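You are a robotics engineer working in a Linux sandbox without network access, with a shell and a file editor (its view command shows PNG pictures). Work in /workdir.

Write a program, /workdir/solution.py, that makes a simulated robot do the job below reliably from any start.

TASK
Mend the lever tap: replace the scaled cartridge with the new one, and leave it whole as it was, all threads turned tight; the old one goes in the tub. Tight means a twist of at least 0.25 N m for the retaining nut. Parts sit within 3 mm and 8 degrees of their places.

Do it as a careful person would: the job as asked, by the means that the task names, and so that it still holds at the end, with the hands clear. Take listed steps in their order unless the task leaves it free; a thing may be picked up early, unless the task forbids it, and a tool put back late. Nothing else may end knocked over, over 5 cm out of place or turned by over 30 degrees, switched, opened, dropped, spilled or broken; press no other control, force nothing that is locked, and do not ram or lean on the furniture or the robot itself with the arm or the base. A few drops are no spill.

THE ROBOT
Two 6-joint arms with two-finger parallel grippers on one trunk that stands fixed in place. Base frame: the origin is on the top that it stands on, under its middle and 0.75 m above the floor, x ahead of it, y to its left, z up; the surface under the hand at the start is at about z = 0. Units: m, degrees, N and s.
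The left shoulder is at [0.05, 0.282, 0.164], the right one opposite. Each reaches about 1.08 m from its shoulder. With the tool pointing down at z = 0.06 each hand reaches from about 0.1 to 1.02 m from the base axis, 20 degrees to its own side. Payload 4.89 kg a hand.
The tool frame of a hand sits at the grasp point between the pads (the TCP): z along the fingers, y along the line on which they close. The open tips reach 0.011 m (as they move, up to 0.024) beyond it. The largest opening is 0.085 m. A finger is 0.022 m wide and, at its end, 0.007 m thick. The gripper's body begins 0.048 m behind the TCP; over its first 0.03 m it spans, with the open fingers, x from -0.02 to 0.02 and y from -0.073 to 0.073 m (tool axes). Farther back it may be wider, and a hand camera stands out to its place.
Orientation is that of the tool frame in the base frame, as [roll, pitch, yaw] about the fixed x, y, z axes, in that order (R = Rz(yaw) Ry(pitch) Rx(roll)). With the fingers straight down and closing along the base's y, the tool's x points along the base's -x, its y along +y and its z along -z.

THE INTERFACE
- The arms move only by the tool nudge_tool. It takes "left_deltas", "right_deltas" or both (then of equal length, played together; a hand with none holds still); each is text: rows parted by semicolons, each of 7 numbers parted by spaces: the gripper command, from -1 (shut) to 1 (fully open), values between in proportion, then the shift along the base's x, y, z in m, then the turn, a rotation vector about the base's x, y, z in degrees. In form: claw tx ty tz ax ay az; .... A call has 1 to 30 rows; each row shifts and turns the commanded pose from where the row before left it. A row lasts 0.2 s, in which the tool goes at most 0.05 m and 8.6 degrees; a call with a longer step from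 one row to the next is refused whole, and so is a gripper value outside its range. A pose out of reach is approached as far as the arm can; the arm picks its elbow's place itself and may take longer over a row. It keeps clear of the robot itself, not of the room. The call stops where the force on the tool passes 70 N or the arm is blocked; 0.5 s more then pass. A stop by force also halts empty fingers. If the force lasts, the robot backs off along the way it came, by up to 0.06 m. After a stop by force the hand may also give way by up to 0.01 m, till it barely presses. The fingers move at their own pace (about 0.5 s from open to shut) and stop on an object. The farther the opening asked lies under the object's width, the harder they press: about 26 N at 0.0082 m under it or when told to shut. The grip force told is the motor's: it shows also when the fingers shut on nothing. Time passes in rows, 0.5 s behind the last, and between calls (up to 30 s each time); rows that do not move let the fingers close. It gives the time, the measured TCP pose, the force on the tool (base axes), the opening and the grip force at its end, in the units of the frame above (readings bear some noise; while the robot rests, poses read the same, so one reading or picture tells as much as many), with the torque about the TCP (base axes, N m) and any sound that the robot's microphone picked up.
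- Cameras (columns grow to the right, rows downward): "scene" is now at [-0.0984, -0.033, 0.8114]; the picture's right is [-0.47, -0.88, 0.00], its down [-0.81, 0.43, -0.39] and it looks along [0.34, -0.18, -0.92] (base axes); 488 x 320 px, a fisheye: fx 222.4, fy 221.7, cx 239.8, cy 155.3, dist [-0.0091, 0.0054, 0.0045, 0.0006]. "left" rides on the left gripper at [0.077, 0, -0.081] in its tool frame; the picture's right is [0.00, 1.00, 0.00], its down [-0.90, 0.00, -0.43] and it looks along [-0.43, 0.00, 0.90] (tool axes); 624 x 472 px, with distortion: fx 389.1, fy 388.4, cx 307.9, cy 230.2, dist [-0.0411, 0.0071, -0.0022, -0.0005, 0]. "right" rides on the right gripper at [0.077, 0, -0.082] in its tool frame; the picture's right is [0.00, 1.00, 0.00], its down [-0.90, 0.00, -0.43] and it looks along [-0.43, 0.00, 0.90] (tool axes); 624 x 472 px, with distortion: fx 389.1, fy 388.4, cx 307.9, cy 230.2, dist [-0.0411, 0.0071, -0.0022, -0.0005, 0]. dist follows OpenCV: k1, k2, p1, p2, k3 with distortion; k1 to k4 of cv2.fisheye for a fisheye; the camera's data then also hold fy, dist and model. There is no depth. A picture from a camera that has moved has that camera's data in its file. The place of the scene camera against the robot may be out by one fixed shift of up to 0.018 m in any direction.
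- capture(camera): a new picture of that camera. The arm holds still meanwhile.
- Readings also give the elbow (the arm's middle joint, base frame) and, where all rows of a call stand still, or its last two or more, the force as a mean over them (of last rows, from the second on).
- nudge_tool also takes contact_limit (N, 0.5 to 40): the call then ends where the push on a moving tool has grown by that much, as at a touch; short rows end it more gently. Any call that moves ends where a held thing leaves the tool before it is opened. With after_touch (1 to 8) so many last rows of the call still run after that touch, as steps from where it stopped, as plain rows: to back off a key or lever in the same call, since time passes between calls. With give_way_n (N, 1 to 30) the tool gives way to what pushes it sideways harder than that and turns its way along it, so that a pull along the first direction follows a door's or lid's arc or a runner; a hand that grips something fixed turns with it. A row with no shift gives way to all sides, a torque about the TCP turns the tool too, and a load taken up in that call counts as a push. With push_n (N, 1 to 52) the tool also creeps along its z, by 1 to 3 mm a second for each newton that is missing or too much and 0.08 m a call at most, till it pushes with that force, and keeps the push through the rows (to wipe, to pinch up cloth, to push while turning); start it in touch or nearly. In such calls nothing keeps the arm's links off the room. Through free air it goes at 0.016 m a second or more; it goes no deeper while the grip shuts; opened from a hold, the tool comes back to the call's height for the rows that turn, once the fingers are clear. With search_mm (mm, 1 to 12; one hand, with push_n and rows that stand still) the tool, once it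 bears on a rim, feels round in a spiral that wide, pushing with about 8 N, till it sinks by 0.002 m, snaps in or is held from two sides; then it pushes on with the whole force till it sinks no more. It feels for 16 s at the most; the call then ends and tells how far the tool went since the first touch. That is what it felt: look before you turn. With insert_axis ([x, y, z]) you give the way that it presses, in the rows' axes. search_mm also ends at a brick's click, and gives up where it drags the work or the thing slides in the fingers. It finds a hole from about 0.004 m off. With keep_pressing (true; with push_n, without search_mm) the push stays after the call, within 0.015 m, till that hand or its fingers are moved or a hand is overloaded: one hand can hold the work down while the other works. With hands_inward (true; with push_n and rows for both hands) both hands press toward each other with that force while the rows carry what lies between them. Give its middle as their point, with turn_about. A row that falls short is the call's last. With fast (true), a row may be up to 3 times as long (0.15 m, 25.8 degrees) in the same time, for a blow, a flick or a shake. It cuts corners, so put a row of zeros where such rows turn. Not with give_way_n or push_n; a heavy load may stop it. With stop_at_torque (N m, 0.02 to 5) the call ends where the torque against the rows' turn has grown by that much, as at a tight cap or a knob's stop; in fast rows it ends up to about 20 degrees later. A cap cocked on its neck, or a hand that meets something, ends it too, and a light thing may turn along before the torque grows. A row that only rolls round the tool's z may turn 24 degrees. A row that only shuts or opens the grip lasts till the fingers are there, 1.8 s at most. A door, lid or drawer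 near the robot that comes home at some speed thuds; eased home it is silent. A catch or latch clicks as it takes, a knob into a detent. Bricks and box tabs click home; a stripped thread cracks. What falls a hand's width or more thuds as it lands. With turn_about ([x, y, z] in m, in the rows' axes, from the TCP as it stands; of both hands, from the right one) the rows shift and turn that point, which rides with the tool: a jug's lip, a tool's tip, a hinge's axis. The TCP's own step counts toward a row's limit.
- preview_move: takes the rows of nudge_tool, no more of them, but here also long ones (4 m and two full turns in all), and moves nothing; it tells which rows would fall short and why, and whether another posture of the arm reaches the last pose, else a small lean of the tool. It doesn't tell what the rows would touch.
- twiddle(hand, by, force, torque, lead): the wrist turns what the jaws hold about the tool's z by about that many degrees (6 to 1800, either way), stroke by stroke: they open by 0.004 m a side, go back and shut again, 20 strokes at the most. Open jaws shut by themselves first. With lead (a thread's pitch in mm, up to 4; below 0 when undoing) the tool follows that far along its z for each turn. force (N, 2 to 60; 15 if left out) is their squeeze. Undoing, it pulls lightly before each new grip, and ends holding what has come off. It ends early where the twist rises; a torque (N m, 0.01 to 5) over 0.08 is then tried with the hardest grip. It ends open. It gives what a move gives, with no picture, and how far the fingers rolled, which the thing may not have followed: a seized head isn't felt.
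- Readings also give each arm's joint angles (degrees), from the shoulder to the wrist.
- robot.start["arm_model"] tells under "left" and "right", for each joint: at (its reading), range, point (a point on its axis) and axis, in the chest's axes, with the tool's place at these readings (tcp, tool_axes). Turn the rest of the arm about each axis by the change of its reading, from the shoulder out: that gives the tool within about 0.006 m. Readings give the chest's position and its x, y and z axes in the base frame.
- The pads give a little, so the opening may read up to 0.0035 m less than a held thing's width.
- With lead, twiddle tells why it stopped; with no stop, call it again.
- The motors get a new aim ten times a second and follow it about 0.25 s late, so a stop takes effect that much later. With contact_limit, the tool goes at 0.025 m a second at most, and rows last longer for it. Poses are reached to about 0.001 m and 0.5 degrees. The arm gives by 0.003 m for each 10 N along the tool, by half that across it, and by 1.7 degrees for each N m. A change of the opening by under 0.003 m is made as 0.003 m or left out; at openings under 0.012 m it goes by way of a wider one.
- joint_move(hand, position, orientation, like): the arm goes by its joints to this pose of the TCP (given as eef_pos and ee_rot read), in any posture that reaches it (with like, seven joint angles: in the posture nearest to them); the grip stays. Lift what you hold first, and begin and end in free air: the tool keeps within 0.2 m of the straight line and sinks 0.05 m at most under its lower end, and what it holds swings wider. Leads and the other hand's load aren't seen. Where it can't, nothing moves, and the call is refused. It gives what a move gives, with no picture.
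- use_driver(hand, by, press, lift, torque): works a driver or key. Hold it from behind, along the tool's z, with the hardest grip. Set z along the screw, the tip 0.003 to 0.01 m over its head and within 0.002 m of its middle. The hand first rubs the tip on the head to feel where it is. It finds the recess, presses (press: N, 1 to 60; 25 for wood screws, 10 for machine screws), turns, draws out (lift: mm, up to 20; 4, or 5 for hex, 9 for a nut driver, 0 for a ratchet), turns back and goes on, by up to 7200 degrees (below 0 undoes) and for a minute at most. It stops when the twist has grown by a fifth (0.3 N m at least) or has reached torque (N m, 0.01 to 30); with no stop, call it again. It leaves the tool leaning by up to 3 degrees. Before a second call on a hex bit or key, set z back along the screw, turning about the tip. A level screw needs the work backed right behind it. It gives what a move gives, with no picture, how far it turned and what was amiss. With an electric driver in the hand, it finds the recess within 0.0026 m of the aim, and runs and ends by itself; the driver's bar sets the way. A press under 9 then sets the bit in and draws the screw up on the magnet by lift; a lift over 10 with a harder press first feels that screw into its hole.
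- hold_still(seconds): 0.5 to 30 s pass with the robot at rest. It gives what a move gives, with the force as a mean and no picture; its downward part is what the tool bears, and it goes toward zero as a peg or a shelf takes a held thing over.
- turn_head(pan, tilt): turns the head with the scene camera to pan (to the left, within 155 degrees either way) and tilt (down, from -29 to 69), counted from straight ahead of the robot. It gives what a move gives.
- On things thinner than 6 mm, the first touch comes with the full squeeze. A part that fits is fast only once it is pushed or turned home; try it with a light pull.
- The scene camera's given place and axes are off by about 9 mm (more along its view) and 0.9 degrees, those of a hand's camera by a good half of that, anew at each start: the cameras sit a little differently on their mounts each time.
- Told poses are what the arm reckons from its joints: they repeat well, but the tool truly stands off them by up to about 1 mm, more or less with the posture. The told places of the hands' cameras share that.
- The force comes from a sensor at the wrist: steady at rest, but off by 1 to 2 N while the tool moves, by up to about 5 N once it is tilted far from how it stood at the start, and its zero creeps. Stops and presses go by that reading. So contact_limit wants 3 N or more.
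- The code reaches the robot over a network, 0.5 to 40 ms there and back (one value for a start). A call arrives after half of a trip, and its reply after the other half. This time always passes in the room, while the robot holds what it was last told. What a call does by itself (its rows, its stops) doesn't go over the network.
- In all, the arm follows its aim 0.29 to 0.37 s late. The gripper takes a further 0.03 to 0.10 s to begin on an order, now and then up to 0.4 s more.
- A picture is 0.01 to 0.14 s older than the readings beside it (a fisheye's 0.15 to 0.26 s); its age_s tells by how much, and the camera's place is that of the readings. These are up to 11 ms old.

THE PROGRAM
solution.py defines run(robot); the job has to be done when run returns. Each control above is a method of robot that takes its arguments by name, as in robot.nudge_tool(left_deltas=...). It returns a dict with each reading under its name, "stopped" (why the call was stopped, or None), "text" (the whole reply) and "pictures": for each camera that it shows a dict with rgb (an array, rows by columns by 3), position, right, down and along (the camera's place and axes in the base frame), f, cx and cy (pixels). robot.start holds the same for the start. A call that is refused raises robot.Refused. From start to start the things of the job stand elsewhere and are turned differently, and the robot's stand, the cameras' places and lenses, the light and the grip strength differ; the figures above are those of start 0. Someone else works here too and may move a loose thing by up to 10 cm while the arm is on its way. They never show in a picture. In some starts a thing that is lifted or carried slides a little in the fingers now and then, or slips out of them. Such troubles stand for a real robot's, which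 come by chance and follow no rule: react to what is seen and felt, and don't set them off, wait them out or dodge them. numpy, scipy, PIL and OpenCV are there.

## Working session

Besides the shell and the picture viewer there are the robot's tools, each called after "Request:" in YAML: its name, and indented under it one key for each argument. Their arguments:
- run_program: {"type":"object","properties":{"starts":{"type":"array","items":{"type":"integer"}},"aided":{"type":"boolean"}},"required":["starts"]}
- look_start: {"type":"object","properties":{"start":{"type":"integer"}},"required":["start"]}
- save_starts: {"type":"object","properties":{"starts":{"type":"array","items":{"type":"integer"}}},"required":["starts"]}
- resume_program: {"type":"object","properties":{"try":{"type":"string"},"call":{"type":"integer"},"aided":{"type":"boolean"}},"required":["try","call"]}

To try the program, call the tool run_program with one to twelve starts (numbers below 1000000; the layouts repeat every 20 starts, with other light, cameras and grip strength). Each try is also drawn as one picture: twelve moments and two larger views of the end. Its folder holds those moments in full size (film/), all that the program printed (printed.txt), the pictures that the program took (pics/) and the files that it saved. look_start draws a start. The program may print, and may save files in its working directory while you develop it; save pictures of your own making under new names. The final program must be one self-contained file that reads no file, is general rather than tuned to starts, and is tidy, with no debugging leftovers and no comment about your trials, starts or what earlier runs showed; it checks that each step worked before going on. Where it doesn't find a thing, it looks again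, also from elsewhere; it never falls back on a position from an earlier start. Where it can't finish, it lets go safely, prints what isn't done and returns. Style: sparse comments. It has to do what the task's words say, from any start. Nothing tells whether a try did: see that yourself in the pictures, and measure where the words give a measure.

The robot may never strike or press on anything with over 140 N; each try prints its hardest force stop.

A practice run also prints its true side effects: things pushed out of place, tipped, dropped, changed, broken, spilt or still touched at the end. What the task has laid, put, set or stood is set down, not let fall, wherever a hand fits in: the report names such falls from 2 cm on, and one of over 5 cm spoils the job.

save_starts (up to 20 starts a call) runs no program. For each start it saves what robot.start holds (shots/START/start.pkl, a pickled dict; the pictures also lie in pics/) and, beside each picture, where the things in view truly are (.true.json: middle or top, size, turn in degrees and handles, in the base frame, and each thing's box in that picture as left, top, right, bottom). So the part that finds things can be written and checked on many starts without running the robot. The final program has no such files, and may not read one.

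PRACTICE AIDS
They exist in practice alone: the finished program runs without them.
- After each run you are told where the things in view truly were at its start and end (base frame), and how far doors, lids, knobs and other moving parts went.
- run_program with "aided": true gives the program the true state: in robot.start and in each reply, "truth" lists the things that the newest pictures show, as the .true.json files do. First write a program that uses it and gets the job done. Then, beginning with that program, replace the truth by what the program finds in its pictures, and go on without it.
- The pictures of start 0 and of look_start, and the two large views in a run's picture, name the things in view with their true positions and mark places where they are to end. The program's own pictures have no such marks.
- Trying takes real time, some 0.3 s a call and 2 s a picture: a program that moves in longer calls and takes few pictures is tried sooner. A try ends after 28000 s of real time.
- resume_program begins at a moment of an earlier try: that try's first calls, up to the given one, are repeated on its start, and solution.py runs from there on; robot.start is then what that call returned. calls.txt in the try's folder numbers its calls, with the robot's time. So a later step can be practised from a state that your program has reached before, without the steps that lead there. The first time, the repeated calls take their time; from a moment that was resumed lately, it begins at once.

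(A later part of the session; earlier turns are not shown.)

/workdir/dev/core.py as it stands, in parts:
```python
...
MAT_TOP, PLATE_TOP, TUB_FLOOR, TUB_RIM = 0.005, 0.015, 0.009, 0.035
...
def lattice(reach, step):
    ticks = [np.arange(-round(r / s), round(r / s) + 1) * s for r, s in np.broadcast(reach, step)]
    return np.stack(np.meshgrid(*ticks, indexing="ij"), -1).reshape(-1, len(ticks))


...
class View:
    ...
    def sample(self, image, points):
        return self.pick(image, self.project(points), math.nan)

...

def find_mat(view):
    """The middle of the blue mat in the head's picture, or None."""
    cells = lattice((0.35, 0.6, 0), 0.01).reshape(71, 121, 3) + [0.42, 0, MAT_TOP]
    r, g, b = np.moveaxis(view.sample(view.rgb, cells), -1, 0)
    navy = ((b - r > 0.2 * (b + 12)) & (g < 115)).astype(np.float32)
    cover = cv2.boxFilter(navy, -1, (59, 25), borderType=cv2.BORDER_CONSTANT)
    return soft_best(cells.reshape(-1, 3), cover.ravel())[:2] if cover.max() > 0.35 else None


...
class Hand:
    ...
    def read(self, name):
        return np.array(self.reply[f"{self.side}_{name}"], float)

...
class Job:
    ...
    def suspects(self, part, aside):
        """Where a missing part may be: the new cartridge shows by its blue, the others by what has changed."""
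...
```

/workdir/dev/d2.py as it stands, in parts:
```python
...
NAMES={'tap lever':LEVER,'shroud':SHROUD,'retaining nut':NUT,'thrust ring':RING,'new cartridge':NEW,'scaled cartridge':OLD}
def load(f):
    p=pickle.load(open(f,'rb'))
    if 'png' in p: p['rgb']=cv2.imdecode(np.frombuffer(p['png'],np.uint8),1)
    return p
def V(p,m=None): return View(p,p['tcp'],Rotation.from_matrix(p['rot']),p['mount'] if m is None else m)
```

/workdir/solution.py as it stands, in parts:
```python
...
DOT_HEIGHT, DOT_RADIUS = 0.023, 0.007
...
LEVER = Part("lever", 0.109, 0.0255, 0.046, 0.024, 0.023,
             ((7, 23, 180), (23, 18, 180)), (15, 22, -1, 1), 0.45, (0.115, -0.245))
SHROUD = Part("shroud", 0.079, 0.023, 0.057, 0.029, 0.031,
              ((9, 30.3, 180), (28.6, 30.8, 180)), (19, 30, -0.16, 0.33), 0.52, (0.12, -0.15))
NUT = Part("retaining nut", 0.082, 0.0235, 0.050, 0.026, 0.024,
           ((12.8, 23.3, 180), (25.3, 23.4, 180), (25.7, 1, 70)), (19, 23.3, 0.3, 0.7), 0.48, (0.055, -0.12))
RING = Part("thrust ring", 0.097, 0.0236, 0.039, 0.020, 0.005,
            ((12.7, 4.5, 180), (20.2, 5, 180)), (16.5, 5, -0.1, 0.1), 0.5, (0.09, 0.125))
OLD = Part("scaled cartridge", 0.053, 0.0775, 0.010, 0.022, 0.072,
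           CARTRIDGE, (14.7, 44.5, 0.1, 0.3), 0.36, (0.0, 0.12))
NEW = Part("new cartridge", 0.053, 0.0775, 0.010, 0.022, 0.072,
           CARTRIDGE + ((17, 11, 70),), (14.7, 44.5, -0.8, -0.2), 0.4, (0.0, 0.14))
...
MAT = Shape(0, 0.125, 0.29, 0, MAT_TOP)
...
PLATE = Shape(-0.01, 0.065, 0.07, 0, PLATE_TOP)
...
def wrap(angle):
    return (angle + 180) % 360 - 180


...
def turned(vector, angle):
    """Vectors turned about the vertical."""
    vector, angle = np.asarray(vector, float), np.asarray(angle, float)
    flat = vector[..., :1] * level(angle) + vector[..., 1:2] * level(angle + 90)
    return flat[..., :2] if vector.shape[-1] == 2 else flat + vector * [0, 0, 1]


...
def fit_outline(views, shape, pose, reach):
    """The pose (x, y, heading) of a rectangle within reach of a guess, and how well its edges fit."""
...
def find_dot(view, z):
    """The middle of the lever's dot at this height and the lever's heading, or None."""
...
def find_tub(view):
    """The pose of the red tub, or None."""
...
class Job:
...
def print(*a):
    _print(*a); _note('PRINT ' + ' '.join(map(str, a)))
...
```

```bash
cd /workdir && sed -n 840,1230p dev/core.py
```

```text
        lie, fit = fit_lie(views, part, place)
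        foot = lie.middle - lie.axis * part.height / 2
        known = any(np.linalg.norm(other[:2] - lie.middle[:2]) < 0.015 for other in self.feet.values() if other[2] < 0.04)
        coloured = sum(has_skin(view, part, foot, lie.axis) for view in views) >= 2
        return lie if fit > 0.4 and coloured and not known else None

    def suspects(self, part, aside):
        """Where a missing part may be: the new cartridge shows by its blue, the others by what has changed."""
        now, first = self.overview(aside), self.first_views[aside]
        cells = lattice((0.17, 0.33, 0), 0.002).reshape(171, 331, 3) + [self.mat[0] - 0.035, self.mat[1], 0.025]
        if part is NEW:
            strange = (now.sample(now.tints[2], cells) < -0.36).astype(float)
        else:
            before, after = (view.sample(cv2.GaussianBlur(view.rgb, (0, 0), 1.5), cells) + 10 for view in (first, now))
            ratio = np.log(after / before)
            strange = np.clip(np.nan_to_num(np.abs(ratio - np.nanmedian(ratio, (0, 1))).max(-1)) / 0.2 - 0.5, 0, 1)
        for shape, pose in [*self.part_shapes(), *((shape._replace(top=0.12), self.tap) for shape in TAP[1:])]:
            behind = now.origin + (cells - now.origin) * (now.origin[2] - shape.top) / (now.origin[2] - 0.025)
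            strange[distance_to(shape, pose, behind) < 0.005] = 0
        cover, found = cv2.GaussianBlur(strange, (0, 0), 7), []
        while cover.max() > 0.15 and len(found) < 4:
            found.append(cells.reshape(-1, 3)[cover.argmax()] * [1, 1, 0])
            cover[np.linalg.norm(cells[..., :2] - found[-1][:2], axis=-1) < 0.04] = 0
        return [place for place in found if self.has_elbow_room([*place[:2], 0.125, 0, 0]).all()]

    def locate(self, part):
        """Sights a part where it was left, or else searches for it and sets it upright."""
        if self.on_tap(part):
            if self.sight_on_tap(part, self.feet[part][2]):
                return
        elif part in self.feet and self.sight_aside(part, self.feet[part][:2]):
            return
        self.feet.pop(part, None)
        if self.sight_on_tap(part, part.seat + 0.02):
            return
        for aside in self.first_views:
            if any(self.retrieve(part, place) for place in self.suspects(part, aside)):
                return
        if not self.retrieve(part, np.r_[self.tap[:2], max(part.seat, 0.075)]):
            raise Trouble(f"the {part.name} is not to be found")

    def measure_load(self):
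        """Where the held part's foot is from the TCP, at yaw 0; the part has to hang true."""
        part, hand = self.load, self.hand
        view = self.look()
        foot, fit = match([view], part, hand.pos - [0, 0, part.hold + 0.009], (0.002, 0.002, 0.013))
        drop = hand.pos[2] - foot[2]
        if not hand.holds() or fit < 0.85 * part.clear or drop > part.hold + 0.006:
            raise Trouble(f"the {part.name} has slid in the fingers")
        if abs(drop - self.load_drop) < 0.003:
            drop = self.load_drop
            foot, _ = match([view], part, hand.pos - [0, 0, drop], (0.003, 0.003, 0))
        if part is LEVER:
            dot = find_dot(view, foot[2] + DOT_HEIGHT)
            self.load_turn = self.load_turn if dot is None else wrap(dot[1] - hand.yaw)
        if part is NEW:
            heading, face_on = lug_heading(view, foot)
            self.load_turn = wrap(heading - hand.yaw) if face_on else self.load_turn
        return np.array([turned(foot - hand.pos, -hand.yaw)[0], 0, -drop])

    # Handling

    def set_out(self):
        """Swings the left arm out of the way, finds the kit and calibrates the right camera on it."""
        left, hand = self.other, self.hand
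        left.rise(max(0.47 - left.pos[2], 0), 0.04)
        first = left.sense * left.read("joint angles")[0]
        pans = np.linspace(first, 130, 2 + int((130 - first) / 6))
        left.follow([[*(left.base + turned((0.38, -WRIST_ASIDE), pan)), 0.62, pan, 0] for pan in pans], 0.045)
        hand.reply = left.reply
        hand.rise(max(0.36 - hand.pos[2], 0), 0.04)
        view, (dot, heading) = self.find_tap()
        views, pixels = [view], [view.project(dot)]
        for turn, z in ((0, 0.26), (-150, 0.26), (-150, 0.175), (-50, 0.175), (50, 0.175), (140, 0.175), (140, 0.26)):
            goal = np.r_[dot[:2], z, hand.pan(dot) + turn, 0]
            if abs(hand.pose[4]) < 1:
                hand.roll(goal[3] - hand.yaw)
            hand.follow(goal)
            views.append(self.look())
            found = find_dot(views[-1], dot[2])
            if found is None:
                views.pop()
            else:
                pixels.append(views[-1].project(found[0]))
        self.mount, dot, error = calibrate(views, pixels, dot)
        if len(views) < 5 or error > 1.5:
            raise Trouble("the hand's camera could not be calibrated")
        view.mounted(self.mount)
        plate, _ = fit_outline([view], PLATE, np.r_[dot[:2], heading], (0.002, 0.002, 15))
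        self.tap = np.r_[dot[:2], plate[2]]
        self.mat, _ = fit_outline([view], MAT, self.tap + np.r_[turned((0.025, 0), plate[2]), 0], (0.04, 0.04, 3))
        self.feet = {part: np.r_[dot[:2], part.seat] for part in (LEVER, SHROUD, NUT, RING, OLD)}
        self.headings[LEVER] = heading
        for shift in ((0, 0), (0, -0.08), (0, 0.1)):
            self.tub = find_tub(view)
            if self.tub is not None:
                break
            hand.follow([*self.mat[:2] + shift, 0.33, 0, -15])
            view = self.look()
        else:
            raise Trouble("the tub is not to be found")
        for aside in (0.0, 0.12):
            for place in self.suspects(NEW, aside)[:1]:
                self.feet.setdefault(NEW, place + [0, 0, MAT_TOP])

    def find_tap(self):
        """A picture from above that shows the lever's dot, and that dot."""
        for pan in (0, 35, -35):
            self.hand.reply = self.robot.turn_head(pan=pan, tilt=66)
            middle = find_mat(View(self.robot.capture(camera="scene")["pictures"]["scene"]))
            if middle is None:
                continue
            for shift in ((0, 0), (0.05, 0.08), (0.07, -0.05)):
                self.hand.follow([*(middle + shift), 0.33, 0, -15])
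                view = self.look()
                found = find_dot(view, LEVER.seat + DOT_HEIGHT)
                if found is not None:
                    return view, found
        raise Trouble("the tap is not to be found")

    def stroke_ends(self):
        pan = self.hand.pan(self.tap)
        return pan - 150, pan + 150

    def regrip_nut(self, z, yaw):
        self.hand.spread(NUT.width + 0.012)
        self.hand.roll(yaw - self.hand.yaw)
        self.hand.follow([*self.tap[:2], z, yaw, 0])
        self.hand.close_on(NUT.width)

    def unscrew(self):
        """Turns the held nut anticlockwise, stroke by stroke, till it comes away."""
        hand, (first, last) = self.hand, self.stroke_ends()
        z = hand.pos[2]
        hand.roll(15, pace=1.5)
        for _ in range(8):
            angle = last - hand.yaw
            if hand.roll(angle, 0.001 + PITCH * angle / 360, stop_at_torque=0.6):
                angle -= last - hand.yaw
            if not hand.rise(0.004, 0.001, contact_limit=4):
                return
            z = min(z + PITCH * angle / 360, THREAD_START + NUT.hold)
            self.regrip_nut(z, first)
        raise Trouble("the nut does not come off")

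    def screw_down(self, brisk):
        """Turns the held nut clockwise: briskly by so many degrees, then by feel till it is tight."""
        hand, (last, first) = self.hand, self.stroke_ends()
        total, wary, firm = 0.0, 0, 0
        while total < 3 * THREAD_TURN:
            if hand.yaw < last + 3:
                self.regrip_nut(NUT.seat + NUT.hold + 0.002, first)
            before = hand.yaw
            if total < brisk - 30:
                angle = min(before - last, brisk - total)
                if hand.roll(-angle, -0.001 - PITCH * angle / 360, stop_at_torque=0.5):
                    brisk, wary = 0, 3
            elif wary:
                hand.roll(-3)
                twist = hand.twist()
                firm += (twist > 0.3) + (twist > 0.45)
                if firm >= 4:
                    hand.spread(NUT.opening)
                    return
                wary = 3 if twist > 0.15 else wary - 1
            else:
                angle = min(before - last, 30)
                if hand.roll(-angle, -PITCH * angle / 360, 5, stop_at_torque=0.2) or hand.read("ft_torque")[2] > 0.2:
                    wary = 3
            total += max(before - hand.yaw, 1)
        raise Trouble("the nut does not come tight")

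    def fetch(self, part):
        """Takes a part that was just sighted, frees it if it is on the tap, and lifts it clear."""
        hand = self.hand
        fitted = self.on_tap(part)
        foot = np.r_[self.feet[part][:2], part.seat] if self.sits(part) else self.feet[part]
        yaw = self.stroke_ends()[0] if fitted and part is NUT else self.grasp_yaw(part, foot)
        if yaw is None:
            raise Trouble(f"the fingers do not fit round the {part.name}")
        z = foot[2] + part.hold - 0.003 * (fitted and part is RING)
        self.travel([*foot[:2], z + HOVER], yaw)
        hand.spread(part.width + 0.008)
        hand.follow([*foot[:2], hand.pos[2], yaw, 0])
        hand.feel_down(z, 0.005)
        if hand.pos[2] > z + 0.003:
            raise Trouble(f"the fingers met something on the way to the {part.name}")
        hand.close_on(part.width)
        self.load_drop = hand.pos[2] - foot[2]
        if fitted and part is NUT:
            self.unscrew()
        del self.feet[part]
        self.load, self.load_turn = part, wrap(self.headings.get(part, 0) - hand.yaw)
        self.load_discs = self.footprint(part, part.height + 0.022)
        if fitted and part in (LEVER, SHROUD):
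            hand.rise(0.006, 0.0007)
        hand.rise(self.clear_height(hand.pose)[0] - hand.pos[2], 0.012)
        self.check_load()

    def check_load(self):
        if not self.hand.holds():
            raise Trouble(f"the {self.load.name} has left the fingers")

    def let_go(self):
        self.load = None
        self.hand.spread(self.hand.held_width + 0.012)
        self.hand.rise(HOVER)

    def release(self, z):
        """Lets go of the held part, whose foot is at this height."""
        self.feet[self.load], self.headings[self.load] = np.r_[self.hand.pos[:2], z], wrap(self.hand.yaw + self.load_turn)
        self.let_go()

    def touch_down(self):
        self.check_load()
        if not self.hand.feel_down(self.ground(self.hand.pos) + 0.012):
            raise Trouble(f"the {self.load.name} found nothing to stand on")

    def put_down(self, xy, yaw):
        self.carry(xy, yaw)
        self.touch_down()
        self.release(float(self.ground(xy)))

    def retrieve(self, part, place):
        """Turns a part that lies about here, step by step, till it stands; tells whether it is there."""
        for _ in range(5):
            lie = self.sight_lie(part, place)
            if lie is None:
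                return False
            if lie.axis[2] > 0.995 and lie.middle[2] < 0.06 and self.sight_aside(part, lie.middle[:2]):
                if self.grasp_yaw(part, self.feet[part]) is not None:
                    return True
            self.feet.pop(part, None)
            place = self.turn_up(part, lie)
        raise Trouble(f"the {part.name} does not come upright")

    def turn_up(self, part, lie):
        """Takes a part as it lies and sets it on the mat, upright or a quarter turn nearer to that; gives where."""
        hand = self.hand
        pose, width, lean, tilt = self.plan_turn(part, lie)
        self.travel(pose[:3] + [0, 0, 0.07], *pose[3:])
        hand.spread(width + 0.009)
        hand.follow([*pose[:2], hand.pos[2], *pose[3:]])
        if hand.feel_down(pose[2], 0.003) and hand.pos[2] > pose[2] + 0.006:
            raise Trouble(f"the fingers met something on the way to the {part.name}")
        hand.close_on(width)
        swings = part is LEVER and abs(tilt) == 90
        reach = 0.1 if part is LEVER else 0.065 if part in (OLD, NEW) else 0.045
        self.load, self.load_discs = part, np.array([(0, 0, -reach, reach)])
        self.load_turn = 180 * ((level(pose[3]) @ lie.handle > 0) != swings)
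        hand.rise(self.clear_height(hand.pose)[0] - hand.pos[2], 0.012)
        self.check_load()
        xy, yaw = self.resting_place(part, LEANS if tilt else (lean, 0) if abs(lean) > 5 else (0,))
        backwards = level(yaw + self.load_turn)
        self.travel([*xy - 0.07 * swings * backwards[:2], 0], yaw, lean)
        self.touch_down()
        if swings:  # it stands on its handle's tip, and turns between the fingers as its head is swung down
            angles = np.radians(np.arange(0, 71, 5))[:, None]
            arc = (hand.pos[2] - MAT_TOP - 0.008) * (np.sin(angles) * backwards + np.cos(angles) * [0, 0, 1])
            hand.rise(-0.002)
            hand.play(np.pad(np.diff(arc, axis=0), ((0, 0), (0, 3))), contact_limit=25)
            self.touch_down()
        self.let_go()
        return np.r_[xy, 0]

    def insert(self):
        """Lowers the held part onto the tap, feeling for the way in."""
        part, hand = self.load, self.hand
        z, slack = (THREAD_START, 0.0045) if part is NUT else (part.seat, 0.003 if part is RING else 0.004)

        def yaw():
            if part is NUT:
                return self.stroke_ends()[1]
            return hand.nearest_yaw(self.tap, self.tap[2] - self.load_turn * (part in (LEVER, NEW)))

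        self.measure_load()
        self.carry(self.tap[:2], yaw())
        offset = self.measure_load()
        hand.follow([*(self.tap[:2] - turned(offset[:2], yaw())), hand.pos[2], yaw(), 0])
        for feel in (False, False, True, False, True, False):
            if feel:
                hand.stay(2, push_n=6, search_mm=4)
            elif not hand.feel_down(z - offset[2] - 0.006):
                raise Trouble(f"the {part.name} did not meet the tap")
            self.check_load()
            if hand.pos[2] + offset[2] < z + slack:
                return
        raise Trouble(f"the {part.name} does not go on")

    def press_home(self, part):
        """Pushes a snap fit home from above with the fingertips."""
        hand = self.hand
        hand.spread(0.024 if part is SHROUD else 0.012)
        hand.follow([*self.tap[:2], part.seat + part.height + 0.034, hand.yaw, 0])
        for force in (32, 45):
            hand.stay(6, push_n=force)
            if "snap" in hand.heard.split("pop")[-1]:
                break
        hand.rise(0.015)

    def free_hand(self):
        """After trouble: stands what is still held on the mat, and lifts the hand."""
        part, hand = self.load, self.hand
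        if part and hand.holds():
            hand.rise(max(self.clear_height(hand.pose)[0] - hand.pos[2], 0), 0.005, contact_limit=12)
            self.put_down(*self.resting_place(part))
        else:
            self.load = None
            hand.spread(min(max(float(hand.read("finger_gap")), hand.opening) + 0.012, 0.085))
            hand.rise(0.03)

    # The steps of the job

    def take_off(self, part):
        self.locate(part)
        self.fetch(part)
        self.put_down(*self.resting_place(part))
        self.locate(part)
        if self.on_tap(part):
            raise Trouble(f"the {part.name} is still on the tap")

    def scrap(self, part):
        self.survey()
        self.locate(part)
        self.fetch(part)
        towards = turned(self.tap[:2] + [0.1, 0] - self.tub[:2], -self.tub[2])
        spot = self.tub[:2] + turned(np.sign(towards) * (0.008, 0.022), self.tub[2])
        self.put_down(spot, self.hand.nearest_yaw(spot, self.tub[2]))
        self.locate(part)
        if distance_to(TUB, self.tub, self.feet[part]) > -0.015:
            raise Trouble(f"the {part.name} is not in the tub")

    def put_on(self, part):
        hand = self.hand
        self.locate(part)
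        if not self.sits(part):
            self.fetch(part)
            hand.heard = ""
            self.insert()
            if part is NUT:
                self.feet[part], self.load = np.r_[self.tap[:2], part.seat], None
                self.screw_down(THREAD_TURN - 220)
            else:
                self.release(part.seat)
        elif part is NUT:
            self.regrip_nut(part.seat + part.hold + 0.002, self.stroke_ends()[1])
            self.screw_down(0)
        if part in (SHROUD, LEVER):
            self.press_home(part)
        self.locate(part)
        if not self.sits(part):
            raise Trouble(f"the {part.name} does not sit in its place")

    def attempt(self, step, part):
        for tries_left in reversed(range(TRIES)):
            try:
                return step(part)
            except (Trouble, self.robot.Refused) as trouble:
                if not tries_left:
                    raise
                print(f"Trying again: {trouble}")
                self.recover()

    def recover(self):
        for _ in range(3):
            try:
                self.free_hand()
                return self.survey()
            except (Trouble, self.robot.Refused) as trouble:
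                print(f"While letting go: {trouble}")


def run(robot):
    job = Job(robot)
    steps = [("find the new cartridge", job.locate, NEW)]
    steps += [(f"take off the {part.name}", job.take_off, part) for part in (LEVER, SHROUD, NUT, RING)]
    steps += [("put the scaled cartridge in the tub", job.scrap, OLD)]
    steps += [(f"fit the {part.name}", job.put_on, part) for part in (NEW, RING, NUT, SHROUD, LEVER)]
    ready = False
    try:
        job.set_out()
        ready = True
        while steps:
            job.attempt(*steps[0][1:])
            steps.pop(0)
    except (Trouble, robot.Refused) as trouble:
        print(f"Stopped: {trouble}. Not done: {', '.join(step[0] for step in steps)}.")
    else:
        print("The tap is mended and the scaled cartridge is in the tub.")
    if ready:
        job.recover()
```

```bash
cd /workdir && cat dev/proxy.py dev/drops.py dev/d2.py dev/landings.py dev/mont.py; nproc; free -g; ls runs | tail -30; ls runs/019_start127 | head -80
```

```text
import json as _json, pickle as _pickle, sys as _sys, time as _time
_run = run
_T0 = _time.time()
def _note(s):
    with open('log.txt', 'a') as o: o.write(s + '\n')
_print = print
def print(*a):
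    _print(*a); _note('PRINT ' + ' '.join(map(str, a)))
_SHORT = {'tap lever': 'lev', 'shroud': 'shr', 'retaining nut': 'nut', 'thrust ring': 'ring', 'new cartridge': 'new', 'scaled cartridge': 'old', 'lever tap': 'tap', 'tub': 'tub'}
class _Proxy:
    def __init__(self, robot):
        self._r, self.start, self.Refused, self._n, self._calls, self._job = robot, robot.start, robot.Refused, 0, 0, None
    def __getattr__(self, name):
        def call(**kw):
            f = _sys._getframe(1); stack = []; part = ''
            while f and f.f_code.co_name != 'run':
                stack.append(f.f_code.co_name)
                if isinstance(f.f_locals.get('self'), Job): self._job = f.f_locals['self']
                if isinstance(f.f_locals.get('part'), Part): part = f.f_locals['part'].name.split()[0][:3] + f.f_locals['part'].name.split()[-1][:3]
                f = f.f_back
            where = '<'.join(s for s in stack if s not in ('play', 'attempt', '<listcomp>', 'look'))
            try: r = getattr(self._r, name)(**kw)
            except self.Refused as e:
                _note(f'REFUSED {where} {e}'); raise
            self._calls += 1
            if name == 'capture':
                self._n += 1
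                p = r['pictures'][kw['camera']]; t = r.get('truth') or []
                t = t['things'] if isinstance(t, dict) else t
                j = self._job
                meta = dict({k: v for k, v in p.items() if k != 'rgb'}, tcp=j.hand.pos, rot=j.hand.tool.as_matrix(), truth=t, mount=j.mount, where=where, part=part,
                            png=cv2.imencode('.png', np.asarray(p['rgb']))[1].tobytes())
                _pickle.dump(meta, open(f'{self._n:03d}_{where.split("<")[0]}_{part}.pkl', 'wb'))
                tr = ' '.join(f"{_SHORT[k['name']]}({k['centre'][0]*1000:.0f} {k['centre'][1]*1000:.0f} f{k['foot_top_z'][0]*1000:.0f} y{k['yaw']+90:.0f}" + (f" T{k['tilt']}" if k['tilt'] else '') + ')' for k in t if k['name'] in _SHORT)
                _note(f'  #{self._n} {where} {part} tap={np.round(j.tap * [1000, 1000, 1], 1) if j.tap is not None else None} {tr}')
                return r
            s = 'left' if 'left_deltas' in kw else 'right'
            extra = [l[:200] for l in r['text'].split('\n') if not l.startswith(('left_', 'right_', 'chest', 'head', 't:', 'left joints', 'right joints', 'truth', 'stops so far', 'stopped in row'))]
            g = lambda v, k=1, d=1: ' '.join(f'{x*k:.{d}f}' for x in v)
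            q = r[s + '_joint angles']
            _note(f"{self._calls} {s[0]} t={r['t']} {where} {part} p={g(r[s+'_eef_pos'],1000)} y={q[0]-q[6]:.1f} F={g(r[s+'_wrist_force'])} Tz={r[s+'_ft_torque'][2]:.2f} g={r[s+'_finger_gap']*1000:.1f} ey={r[s+'_elbow'][1]*1000:.0f} {('STOP ' + r['stopped'][:40]) if r['stopped'] else ''} {extra or ''}")
            return r
        return call
_match = match
def match(views, part, guess, reach):
    foot, fit = _match(views, part, guess, reach)
    _note(f'    match {part.name} {np.round(foot * 1000, 1)} fit {fit:.2f}')
    return foot, fit
def run(robot):
    _run(_Proxy(robot))
    _note(f'END w={_time.time()-_T0:.0f}')


# practice only: lets go of a carried part on purpose, to exercise the recovery
import random as _random
_rng = _random.Random()
_CHANCE = {'default': 0.5}
_plan = {}
_play = Hand.play
def _dropping_play(self, steps, **guards):
    f = _sys._getframe(1); names = []; job = None
    while f and f.f_code.co_name != 'run':
        names.append(f.f_code.co_name)
        if isinstance(f.f_locals.get('self'), Job): job = f.f_locals['self']
        f = f.f_back
    if job and job.load and self.gripping and not guards and not {'recover', 'stand_up', 'turn_over'} & set(names):
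        step = next((n for n in names if n in ('take_off', 'scrap', 'put_on')), None)
        key = (step, job.load.name)
        length = np.linalg.norm(np.array(steps)[:, :3], axis=1).cumsum()
        if key not in _plan:
            _plan[key] = _rng.uniform(0.02, 0.3) if _rng.random() < _CHANCE.get(key, _CHANCE['default']) else 9e9
        if length[-1] > _plan[key] and len(steps) <= 28:
            k = int(np.argmax(length > _plan[key])); _plan[key] = 9e9
            claws = [2 * self.opening / 0.085 - 1] * k + [2 * (job.load.width + 0.012) / 0.085 - 1] * 2
            rows = '; '.join(' '.join(f'{v:.6f}' for v in (c, *s)) for c, s in zip(claws, list(steps) + [[0] * 6] * 2))
            self.reply = self.robot.nudge_tool(right_deltas=rows)
            self.opening = job.load.width + 0.012
            _note(f'DROP {key} at {np.round(self.pos * 1000)}')
            raise Trouble('practice drop')
        _plan[key] -= length[-1]
    return _play(self, steps, **guards)
Hand.play = _dropping_play
import sys,glob,pickle,math; sys.path.insert(0,'/workdir/dev')
from core import *
from data import things,foot
np.set_printoptions(precision=2,suppress=True,linewidth=220)
NAMES={'tap lever':LEVER,'shroud':SHROUD,'retaining nut':NUT,'thrust ring':RING,'new cartridge':NEW,'scaled cartridge':OLD}
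def load(f):
    p=pickle.load(open(f,'rb'))
    if 'png' in p: p['rgb']=cv2.imdecode(np.frombuffer(p['png'],np.uint8),1)
    return p
def V(p,m=None): return View(p,p['tcp'],Rotation.from_matrix(p['rot']),p['mount'] if m is None else m)
import glob,re,sys
short={'levlev':'lev','shrshr':'shr','retnut':'nut','thrrin':'ring','newcar':'new','scacar':'old'}
for f in sorted(glob.glob(sys.argv[1]+'/log.txt')):
    L=open(f).read().split('\n'); tap=None
    for i,l in enumerate(L):
        if l.startswith('PRINT Trying again') and ('practice drop' in l or 'left the tool' in l or 'left the fingers' in l):
            prev=next(x for x in L[i::-1] if re.match(r'\d+ r',x)); w=prev.split(); part=short[w[4]]
            p=np=[float(x) for x in re.search(r'p=(\S+) (\S+) (\S+)',prev).groups()]
            nx=next((x for x in L[i:] if x.startswith('  #')),'')
            m=re.search(r' '+part+r'\((\S+) (\S+) (.*?)\)',nx); t=re.search(r' tap\((\S+) (\S+)',nx)
            tx,ty=(int(t[1])+25,int(t[2])) if t else (0,0)
            print(f[-16:-8],'real' if 'left the' in l else 'mine',part,w[3][-28:],f'hand({p[0]-tx:.0f} {p[1]-ty:.0f} {p[2]:.0f})', nx.split()[0], f'-> ({int(m[1])-tx} {int(m[2])-ty} {m[3]})' if m else 'unseen')
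import sys,pickle,cv2,numpy as np
def load(f):
    if f.endswith('.pkl'):
        p=pickle.load(open(f,'rb')); return (p['rgb'] if 'rgb' in p else cv2.imdecode(np.frombuffer(p['png'],np.uint8),1))[:,:,::-1]
    return cv2.imread(f)
import argparse
a=argparse.ArgumentParser(); a.add_argument('files',nargs='+'); a.add_argument('-c',type=int,default=3); a.add_argument('-s',type=float,default=1); a.add_argument('-o',default='/workdir/v/a.png'); a.add_argument('--crop',type=int,nargs=4); a.add_argument('--noflip',action='store_true'); a.add_argument('-g',type=float,default=1.0)
a=a.parse_args()
ims=[]
for f in a.files:
    i=load(f)
    if a.crop: i=i[a.crop[1]:a.crop[3],a.crop[0]:a.crop[2]]
    if not a.noflip: i=i[::-1,::-1]
    i=np.ascontiguousarray(i)
    if a.g!=1: i=(255*(i/255.)**a.g).astype(np.uint8)
    i=cv2.resize(i,None,fx=a.s,fy=a.s,interpolation=cv2.INTER_CUBIC if a.s>1 else cv2.INTER_AREA)
    cv2.putText(i,'/'.join(f.split('/')[-2:])[-34:],(2,12),0,0.42,(0,255,255),1)
    ims.append(i)
h=max(i.shape[0] for i in ims); w=max(i.shape[1] for i in ims)
ims=[cv2.copyMakeBorder(i,0,h-i.shape[0],0,w-i.shape[1],0) for i in ims]
while len(ims)%a.c: ims.append(ims[0]*0)
cv2.imwrite(a.o,np.vstack([np.hstack(ims[k:k+a.c]) for k in range(0,len(ims),a.c)]))
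2
               total        used        free      shared  buff/cache   available
Mem:               3           0           3           0           0           3
Swap:              0           0           0
016_start100
016_start105
016_start111
016_start117
017_start100
017_start117
018_start120
018_start121
018_start122
018_start123
018_start124
018_start125
018_start126
018_start127
018_start128
018_start129
018_start130
018_start131
019_start122
019_start127
019_start132
019_start133
019_start134
019_start135
019_start136
019_start137
019_start138
019_start139
019_start140
019_start141
001_find_tap_.pkl
002_find_tap_.pkl
003_set_out_.pkl
004_set_out_.pkl
005_set_out_.pkl
006_set_out_.pkl
007_set_out_.pkl
008_set_out_.pkl
009_set_out_.pkl
010_overview_newcar.pkl
011_sight_aside_newcar.pkl
012_sight_aside_newcar.pkl
013_sight_on_tap_levlev.pkl
014_sight_on_tap_levlev.pkl
015_overview_levlev.pkl
016_overview_levlev.pkl
017_sight_aside_levlev.pkl
018_sight_aside_levlev.pkl
019_sight_on_tap_shrshr.pkl
020_sight_on_tap_shrshr.pkl
021_overview_shrshr.pkl
022_overview_shrshr.pkl
023_sight_aside_shrshr.pkl
024_sight_aside_shrshr.pkl
025_sight_on_tap_shrshr.pkl
026_sight_on_tap_shrshr.pkl
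027_overview_shrshr.pkl
028_sight_aside_shrshr.pkl
029_overview_shrshr.pkl
030_sight_aside_shrshr.pkl
031_overview_shrshr.pkl
032_sight_aside_shrshr.pkl
033_sight_aside_shrshr.pkl
034_overview_shrshr.pkl
035_overview_shrshr.pkl
036_sight_aside_shrshr.pkl
037_sight_aside_shrshr.pkl
038_sight_on_tap_shrshr.pkl
039_sight_on_tap_shrshr.pkl
040_overview_shrshr.pkl
041_sight_aside_shrshr.pkl
042_overview_shrshr.pkl
043_sight_aside_shrshr.pkl
044_overview_shrshr.pkl
045_sight_aside_shrshr.pkl
046_sight_aside_shrshr.pkl
047_overview_shrshr.pkl
048_overview_shrshr.pkl
049_sight_aside_shrshr.pkl
050_sight_on_tap_shrshr.pkl
051_sight_on_tap_shrshr.pkl
052_overview_shrshr.pkl
053_sight_aside_shrshr.pkl
054_overview_shrshr.pkl
055_sight_aside_shrshr.pkl
056_overview_shrshr.pkl
057_overview_shrshr.pkl
058_sight_aside_shrshr.pkl
059_sight_aside_shrshr.pkl
060_sight_on_tap_shrshr.pkl
061_sight_on_tap_shrshr.pkl
062_overview_shrshr.pkl
063_sight_aside_shrshr.pkl
064_overview_shrshr.pkl
065_sight_aside_shrshr.pkl
066_overview_.pkl
calls.txt
film
film.png
log.txt
pics
printed.txt
solution.py
```

```bash
cd /workdir && cp dev/core_v1.py solution.py && cat dev/data.py | head -40; cat > dev/t13.py <<'EOF'
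from d2 import *
import types
class FakeRobot:
    def __init__(s):
        s.start=pickle.load(open('/workdir/shots/0/start.pkl','rb'))
def truth(p):
    return {k['name']:k for k in p['truth']}
cases=[(127,21),(132,32),(132,46),(133,41),(134,14),(135,15),(136,32),(137,18),(137,36),(138,39),(140,18),(141,17)]
short={'levlev':LEVER,'shrshr':SHROUD,'retnut':NUT,'thrrin':RING,'newcar':NEW,'scacar':OLD}
def mkjob(p0,p):
    j=Job(FakeRobot()); t=truth(p0); 
    tp=t['lever tap']; h=tp['yaw']+90
    lev=t['tap lever']
    v0=V(p0)
    dot=find_dot(v0,0.132)
    j.tap=np.r_[dot[0][:2],wrap(h)]
    j.tap[2]=fit_outline([v0],PLATE,np.r_[dot[0][:2],dot[1]],(0.002,0.002,15))[0][2]
    j.mat,_=fit_outline([v0],MAT,j.tap+np.r_[turned((0.025,0),j.tap[2]),0],(0.04,0.04,3))
    j.tub=find_tub(v0)
    return j,v0
if __name__=='__main__':
  for s,n in cases:
    p0=load(glob.glob(f'/workdir/runs/019_start{s}/010_*')[0]); f=glob.glob(f'/workdir/runs/019_start{s}/{n:03d}_*.pkl')[0]; p=load(f)
    part=short[f.split('_')[-1][:-4]]
    j,v0=mkjob(p0,p)
    t=truth(p)
    for name,pt in NAMES.items():
        if name in t and pt is not part:
            k=t[name]; j.feet[pt]=np.r_[k['centre'][:2],k['foot_top_z'][0]]
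            if pt is LEVER:
                d=find_dot(V(p),k['foot_top_z'][0]+DOT_HEIGHT)
                if d: j.feet[pt][:2]=d[0][:2]; j.headings[pt]=d[1]
        elif pt is not part and pt in (NUT,RING,OLD): j.feet[pt]=np.r_[j.tap[:2],pt.seat]
    j.first_views[0.0]=v0; j.overview=lambda a:V(p)
    k=t.get([n for n in NAMES if NAMES[n] is part][0])
    print(s,n,part.name,'true',None if k is None else (np.round(np.array(k['centre'])*1000),k['tilt']),[np.round(x[:2]*1000) for x in j.suspects(part,0.0)], 'tap',j.tap*[1000,1000,1])
EOF
cd dev && python t13.py
```

```text
import pickle,glob,math,numpy as np
def things(p):
    t=p['truth']; t=t['things'] if isinstance(t,dict) else t
    return {k['name']:k for k in t or []}
H={'tap lever':0.030,'shroud':0.030,'retaining nut':0.023,'thrust ring':0.005,'new cartridge':0.072,'scaled cartridge':0.072}
def foot(t):
    c=np.array(t['centre']); a=math.radians(t['yaw']-90)
    k={'tap lever':0.0305,'new cartridge':0.0018,'scaled cartridge':0.0018}.get(t['name'],0)
    c[:2]-=k*np.array([math.cos(a),math.sin(a)])
    c[2]=(c[2]-H[t['name']]/2+t['foot_top_z'][0]+t['foot_top_z'][1]-H[t['name']])/3
    return c
def pics(pattern,runs='runs/01[345]_start*'):
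    M=pickle.load(open('dev/mounts.pkl','rb'))
    for d in sorted(glob.glob(runs)):
        for f in sorted(glob.glob(f'{d}/[0-9]*_{pattern}.pkl')):
            yield f,pickle.load(open(f,'rb')),M[d]
127 21 shroud true (array([270., -55.,  26.]), 14) [array([277., -60.]), array([253., -28.]), array([ 289., -204.]), array([317., -58.])] tap [210.59  20.23  -0.44]
132 32 retaining nut true (array([294., -61.,  25.]), 21) [array([297., -62.]), array([333., -80.]), array([ 347., -198.]), array([371., -94.])] tap [260.03  19.51  -0.09]
132 46 scaled cartridge true (array([239., -73.,  45.]), 30) [array([249., -72.]), array([289., -76.]), array([359., -96.]), array([325.,  -8.])] tap [260.03  19.51  -0.09]
133 41 thrust ring true (array([308.,  85.,  17.]), 31) [array([285., 154.]), array([ 257., -118.]), array([307.,  80.]), array([ 349., -202.])] tap [260.22  19.47  -0.2 ]
134 14 lever true (array([289., -89.,  21.]), 168) [array([ 300., -100.]), array([278., -66.]), array([ 334., -122.]), array([ 188., -200.])] tap [259.76  19.65   0.57]
135 15 lever true (array([116.,   4.,  13.]), 173) [array([79.,  3.]), array([ 195., -205.]), array([119.,   5.]), array([ 247., -207.])] tap [259.59  19.82  -0.34]
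136 32 scaled cartridge true (array([173., -48.,  35.]), 71) [array([182., -59.]), array([308., -95.]), array([216., -81.]), array([ 298., -201.])] tap [210.68  19.35   0.15]
137 18 shroud true (array([256.,  11.,  32.]), 180) [array([273.,   9.]), array([309.,  -9.]), array([255.,  45.]), array([233.,  11.])] tap [210.09  69.98   0.27]
137 36 scaled cartridge true (array([242., -20.,  24.]), 90) [array([231., -19.]), array([271., -13.]), array([307., -33.]), array([ 303., -145.])] tap [210.09  69.98   0.27]
138 39 thrust ring true (array([310.,  83.,  17.]), 150) [array([231., 125.]), array([307.,  85.]), array([271., 115.]), array([ 253., -111.])] tap [260.63  19.27   0.06]
140 18 shroud true (array([334., -65.,  26.]), 166) [array([370., -72.]), array([330., -70.]), array([410., -78.]), array([352., -36.])] tap [260.43  19.51  -0.32]
141 17 shroud true (array([351., -71.,  34.]), 90) [array([363., -74.]), array([329., -52.]), array([ 345., -200.]), array([327., -92.])] tap [260.5   19.63  -0.01]
```

```bash
cd /workdir && python dev/mont.py runs/019_start127/021_*.pkl runs/019_start132/032_*.pkl runs/019_start132/046_*.pkl runs/019_start133/041_*.pkl runs/019_start134/014_*.pkl runs/019_start135/015_*.pkl runs/019_start136/032_*.pkl runs/019_start137/018_*.pkl runs/019_start137/036_*.pkl runs/019_start138/039_*.pkl runs/019_start140/018_*.pkl runs/019_start141/017_*.pkl -c 3 -s 0.85
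```

```text
(no output)
```

View /workdir/v/a.png

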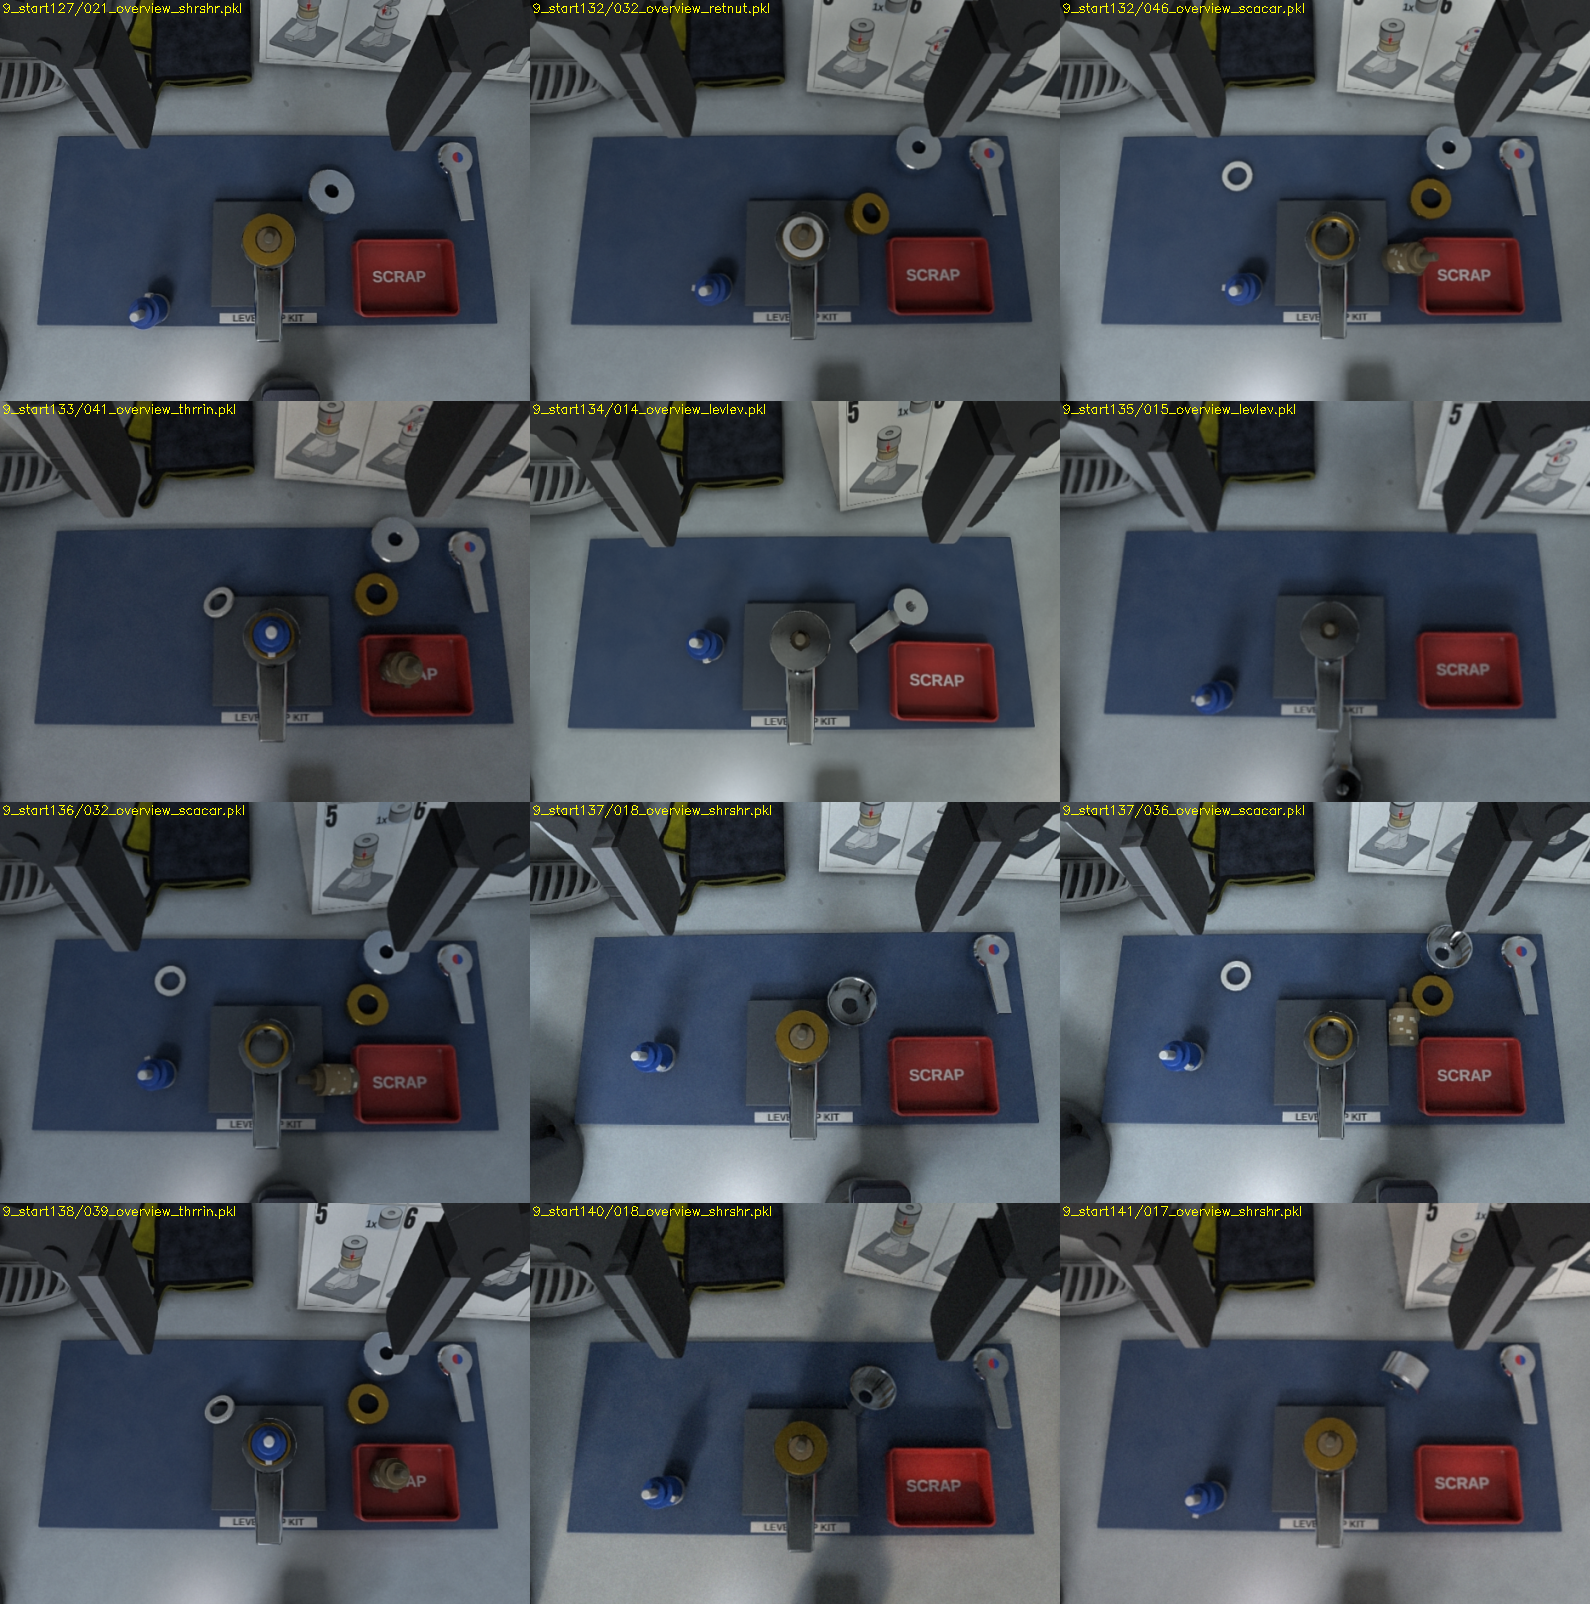

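```bash
cd /workdir && python - <<'EOF'
import re
s=open('dev/core.py').read()
s=s.replace('''def find_mat(view):
    """The middle of the blue mat in the head's picture, or None."""
    cells = lattice((0.35, 0.6, 0), 0.01).reshape(71, 121, 3) + [0.42, 0, MAT_TOP]
    r, g, b = np.moveaxis(view.sample(view.rgb, cells), -1, 0)
    navy = ((b - r > 0.2 * (b + 12)) & (g < 115)).astype(np.float32)
    cover = cv2.boxFilter(navy, -1, (59, 25), borderType=cv2.BORDER_CONSTANT)
''','''def is_navy(rgb):
    r, g, b = np.moveaxis(rgb, -1, 0)
    return (b - r > 0.2 * (b + 12)) & (g < 115)


def find_mat(view):
    """The middle of the blue mat in the head's picture, or None."""
    cells = lattice((0.35, 0.6, 0), 0.01).reshape(71, 121, 3) + [0.42, 0, MAT_TOP]
    navy = is_navy(view.sample(view.rgb, cells)).astype(np.float32)
    cover = cv2.boxFilter(navy, -1, (59, 25), borderType=cv2.BORDER_CONSTANT)
''')
s=s.replace('''            before, after = (view.sample(cv2.GaussianBlur(view.rgb, (0, 0), 1.5), cells) + 10 for view in (first, now))
            ratio = np.log(after / before)
            strange = np.clip(np.nan_to_num(np.abs(ratio - np.nanmedian(ratio, (0, 1))).max(-1)) / 0.2 - 0.5, 0, 1)
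''','''            before, after = (view.sample(cv2.GaussianBlur(view.rgb, (0, 0), 1.5), cells) for view in (first, now))
            ratio = np.log((after + 10) / (before + 10))
            change = np.nan_to_num(np.abs(ratio - np.nanmedian(ratio, (0, 1))).max(-1))
            strange = np.clip(change / 0.2 - 0.5, 0, 1) * ~is_navy(after)
''')
open('dev/core.py','w').write(s)
EOF
cd dev && python t13.py
```

```text
127 21 shroud true (array([270., -55.,  26.]), 14) [array([275., -60.]), array([251., -28.]), array([311., -42.]), array([371., 228.])] tap [210.59  20.23  -0.44]
132 32 retaining nut true (array([294., -61.,  25.]), 21) [array([291., -58.]), array([327., -76.]), array([293., -98.]), array([291., -18.])] tap [260.03  19.51  -0.09]
132 46 scaled cartridge true (array([239., -73.,  45.]), 30) [array([241., -72.]), array([243., -32.]), array([ 241., -112.]), array([205., -90.])] tap [260.03  19.51  -0.09]
133 41 thrust ring true (array([308.,  85.,  17.]), 31) [array([305.,  82.]), array([ 251., -116.]), array([ 211., -106.]), array([ 259., -156.])] tap [260.22  19.47  -0.2 ]
134 14 lever true (array([289., -89.,  21.]), 168) [array([ 308., -114.]), array([284., -82.]), array([ 188., -200.]), array([ 242., -208.])] tap [259.76  19.65   0.57]
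135 15 lever true (array([116.,   4.,  13.]), 173) [array([79.,  3.]), array([ 197., -205.]), array([119.,   5.]), array([ 237., -207.])] tap [259.59  19.82  -0.34]
136 32 scaled cartridge true (array([173., -48.,  35.]), 71) [array([178., -57.]), array([180., -17.]), array([178., -97.]), array([ 372., -117.])] tap [210.68  19.35   0.15]
137 18 shroud true (array([256.,  11.,  32.]), 180) [array([265.,  11.]), array([251.,  49.]), array([225.,  13.]), array([247., -25.])] tap [210.09  69.98   0.27]
137 36 scaled cartridge true (array([242., -20.,  24.]), 90) [array([233., -17.]), array([273., -19.]), array([371., -63.]), array([201., -41.])] tap [210.09  69.98   0.27]
138 39 thrust ring true (array([310.,  83.,  17.]), 150) [array([309.,  79.]), array([ 247., -109.]), array([ 421., -223.]), array([ 265., -145.])] tap [260.63  19.27   0.06]
140 18 shroud true (array([334., -65.,  26.]), 166) [array([344., -76.]), array([422., -78.]), array([422., 200.]), array([422., 240.])] tap [260.43  19.51  -0.32]
141 17 shroud true (array([351., -71.,  34.]), 90) [array([363., -78.]), array([ 421., -222.]), array([421., 232.])] tap [260.5   19.63  -0.01]
```

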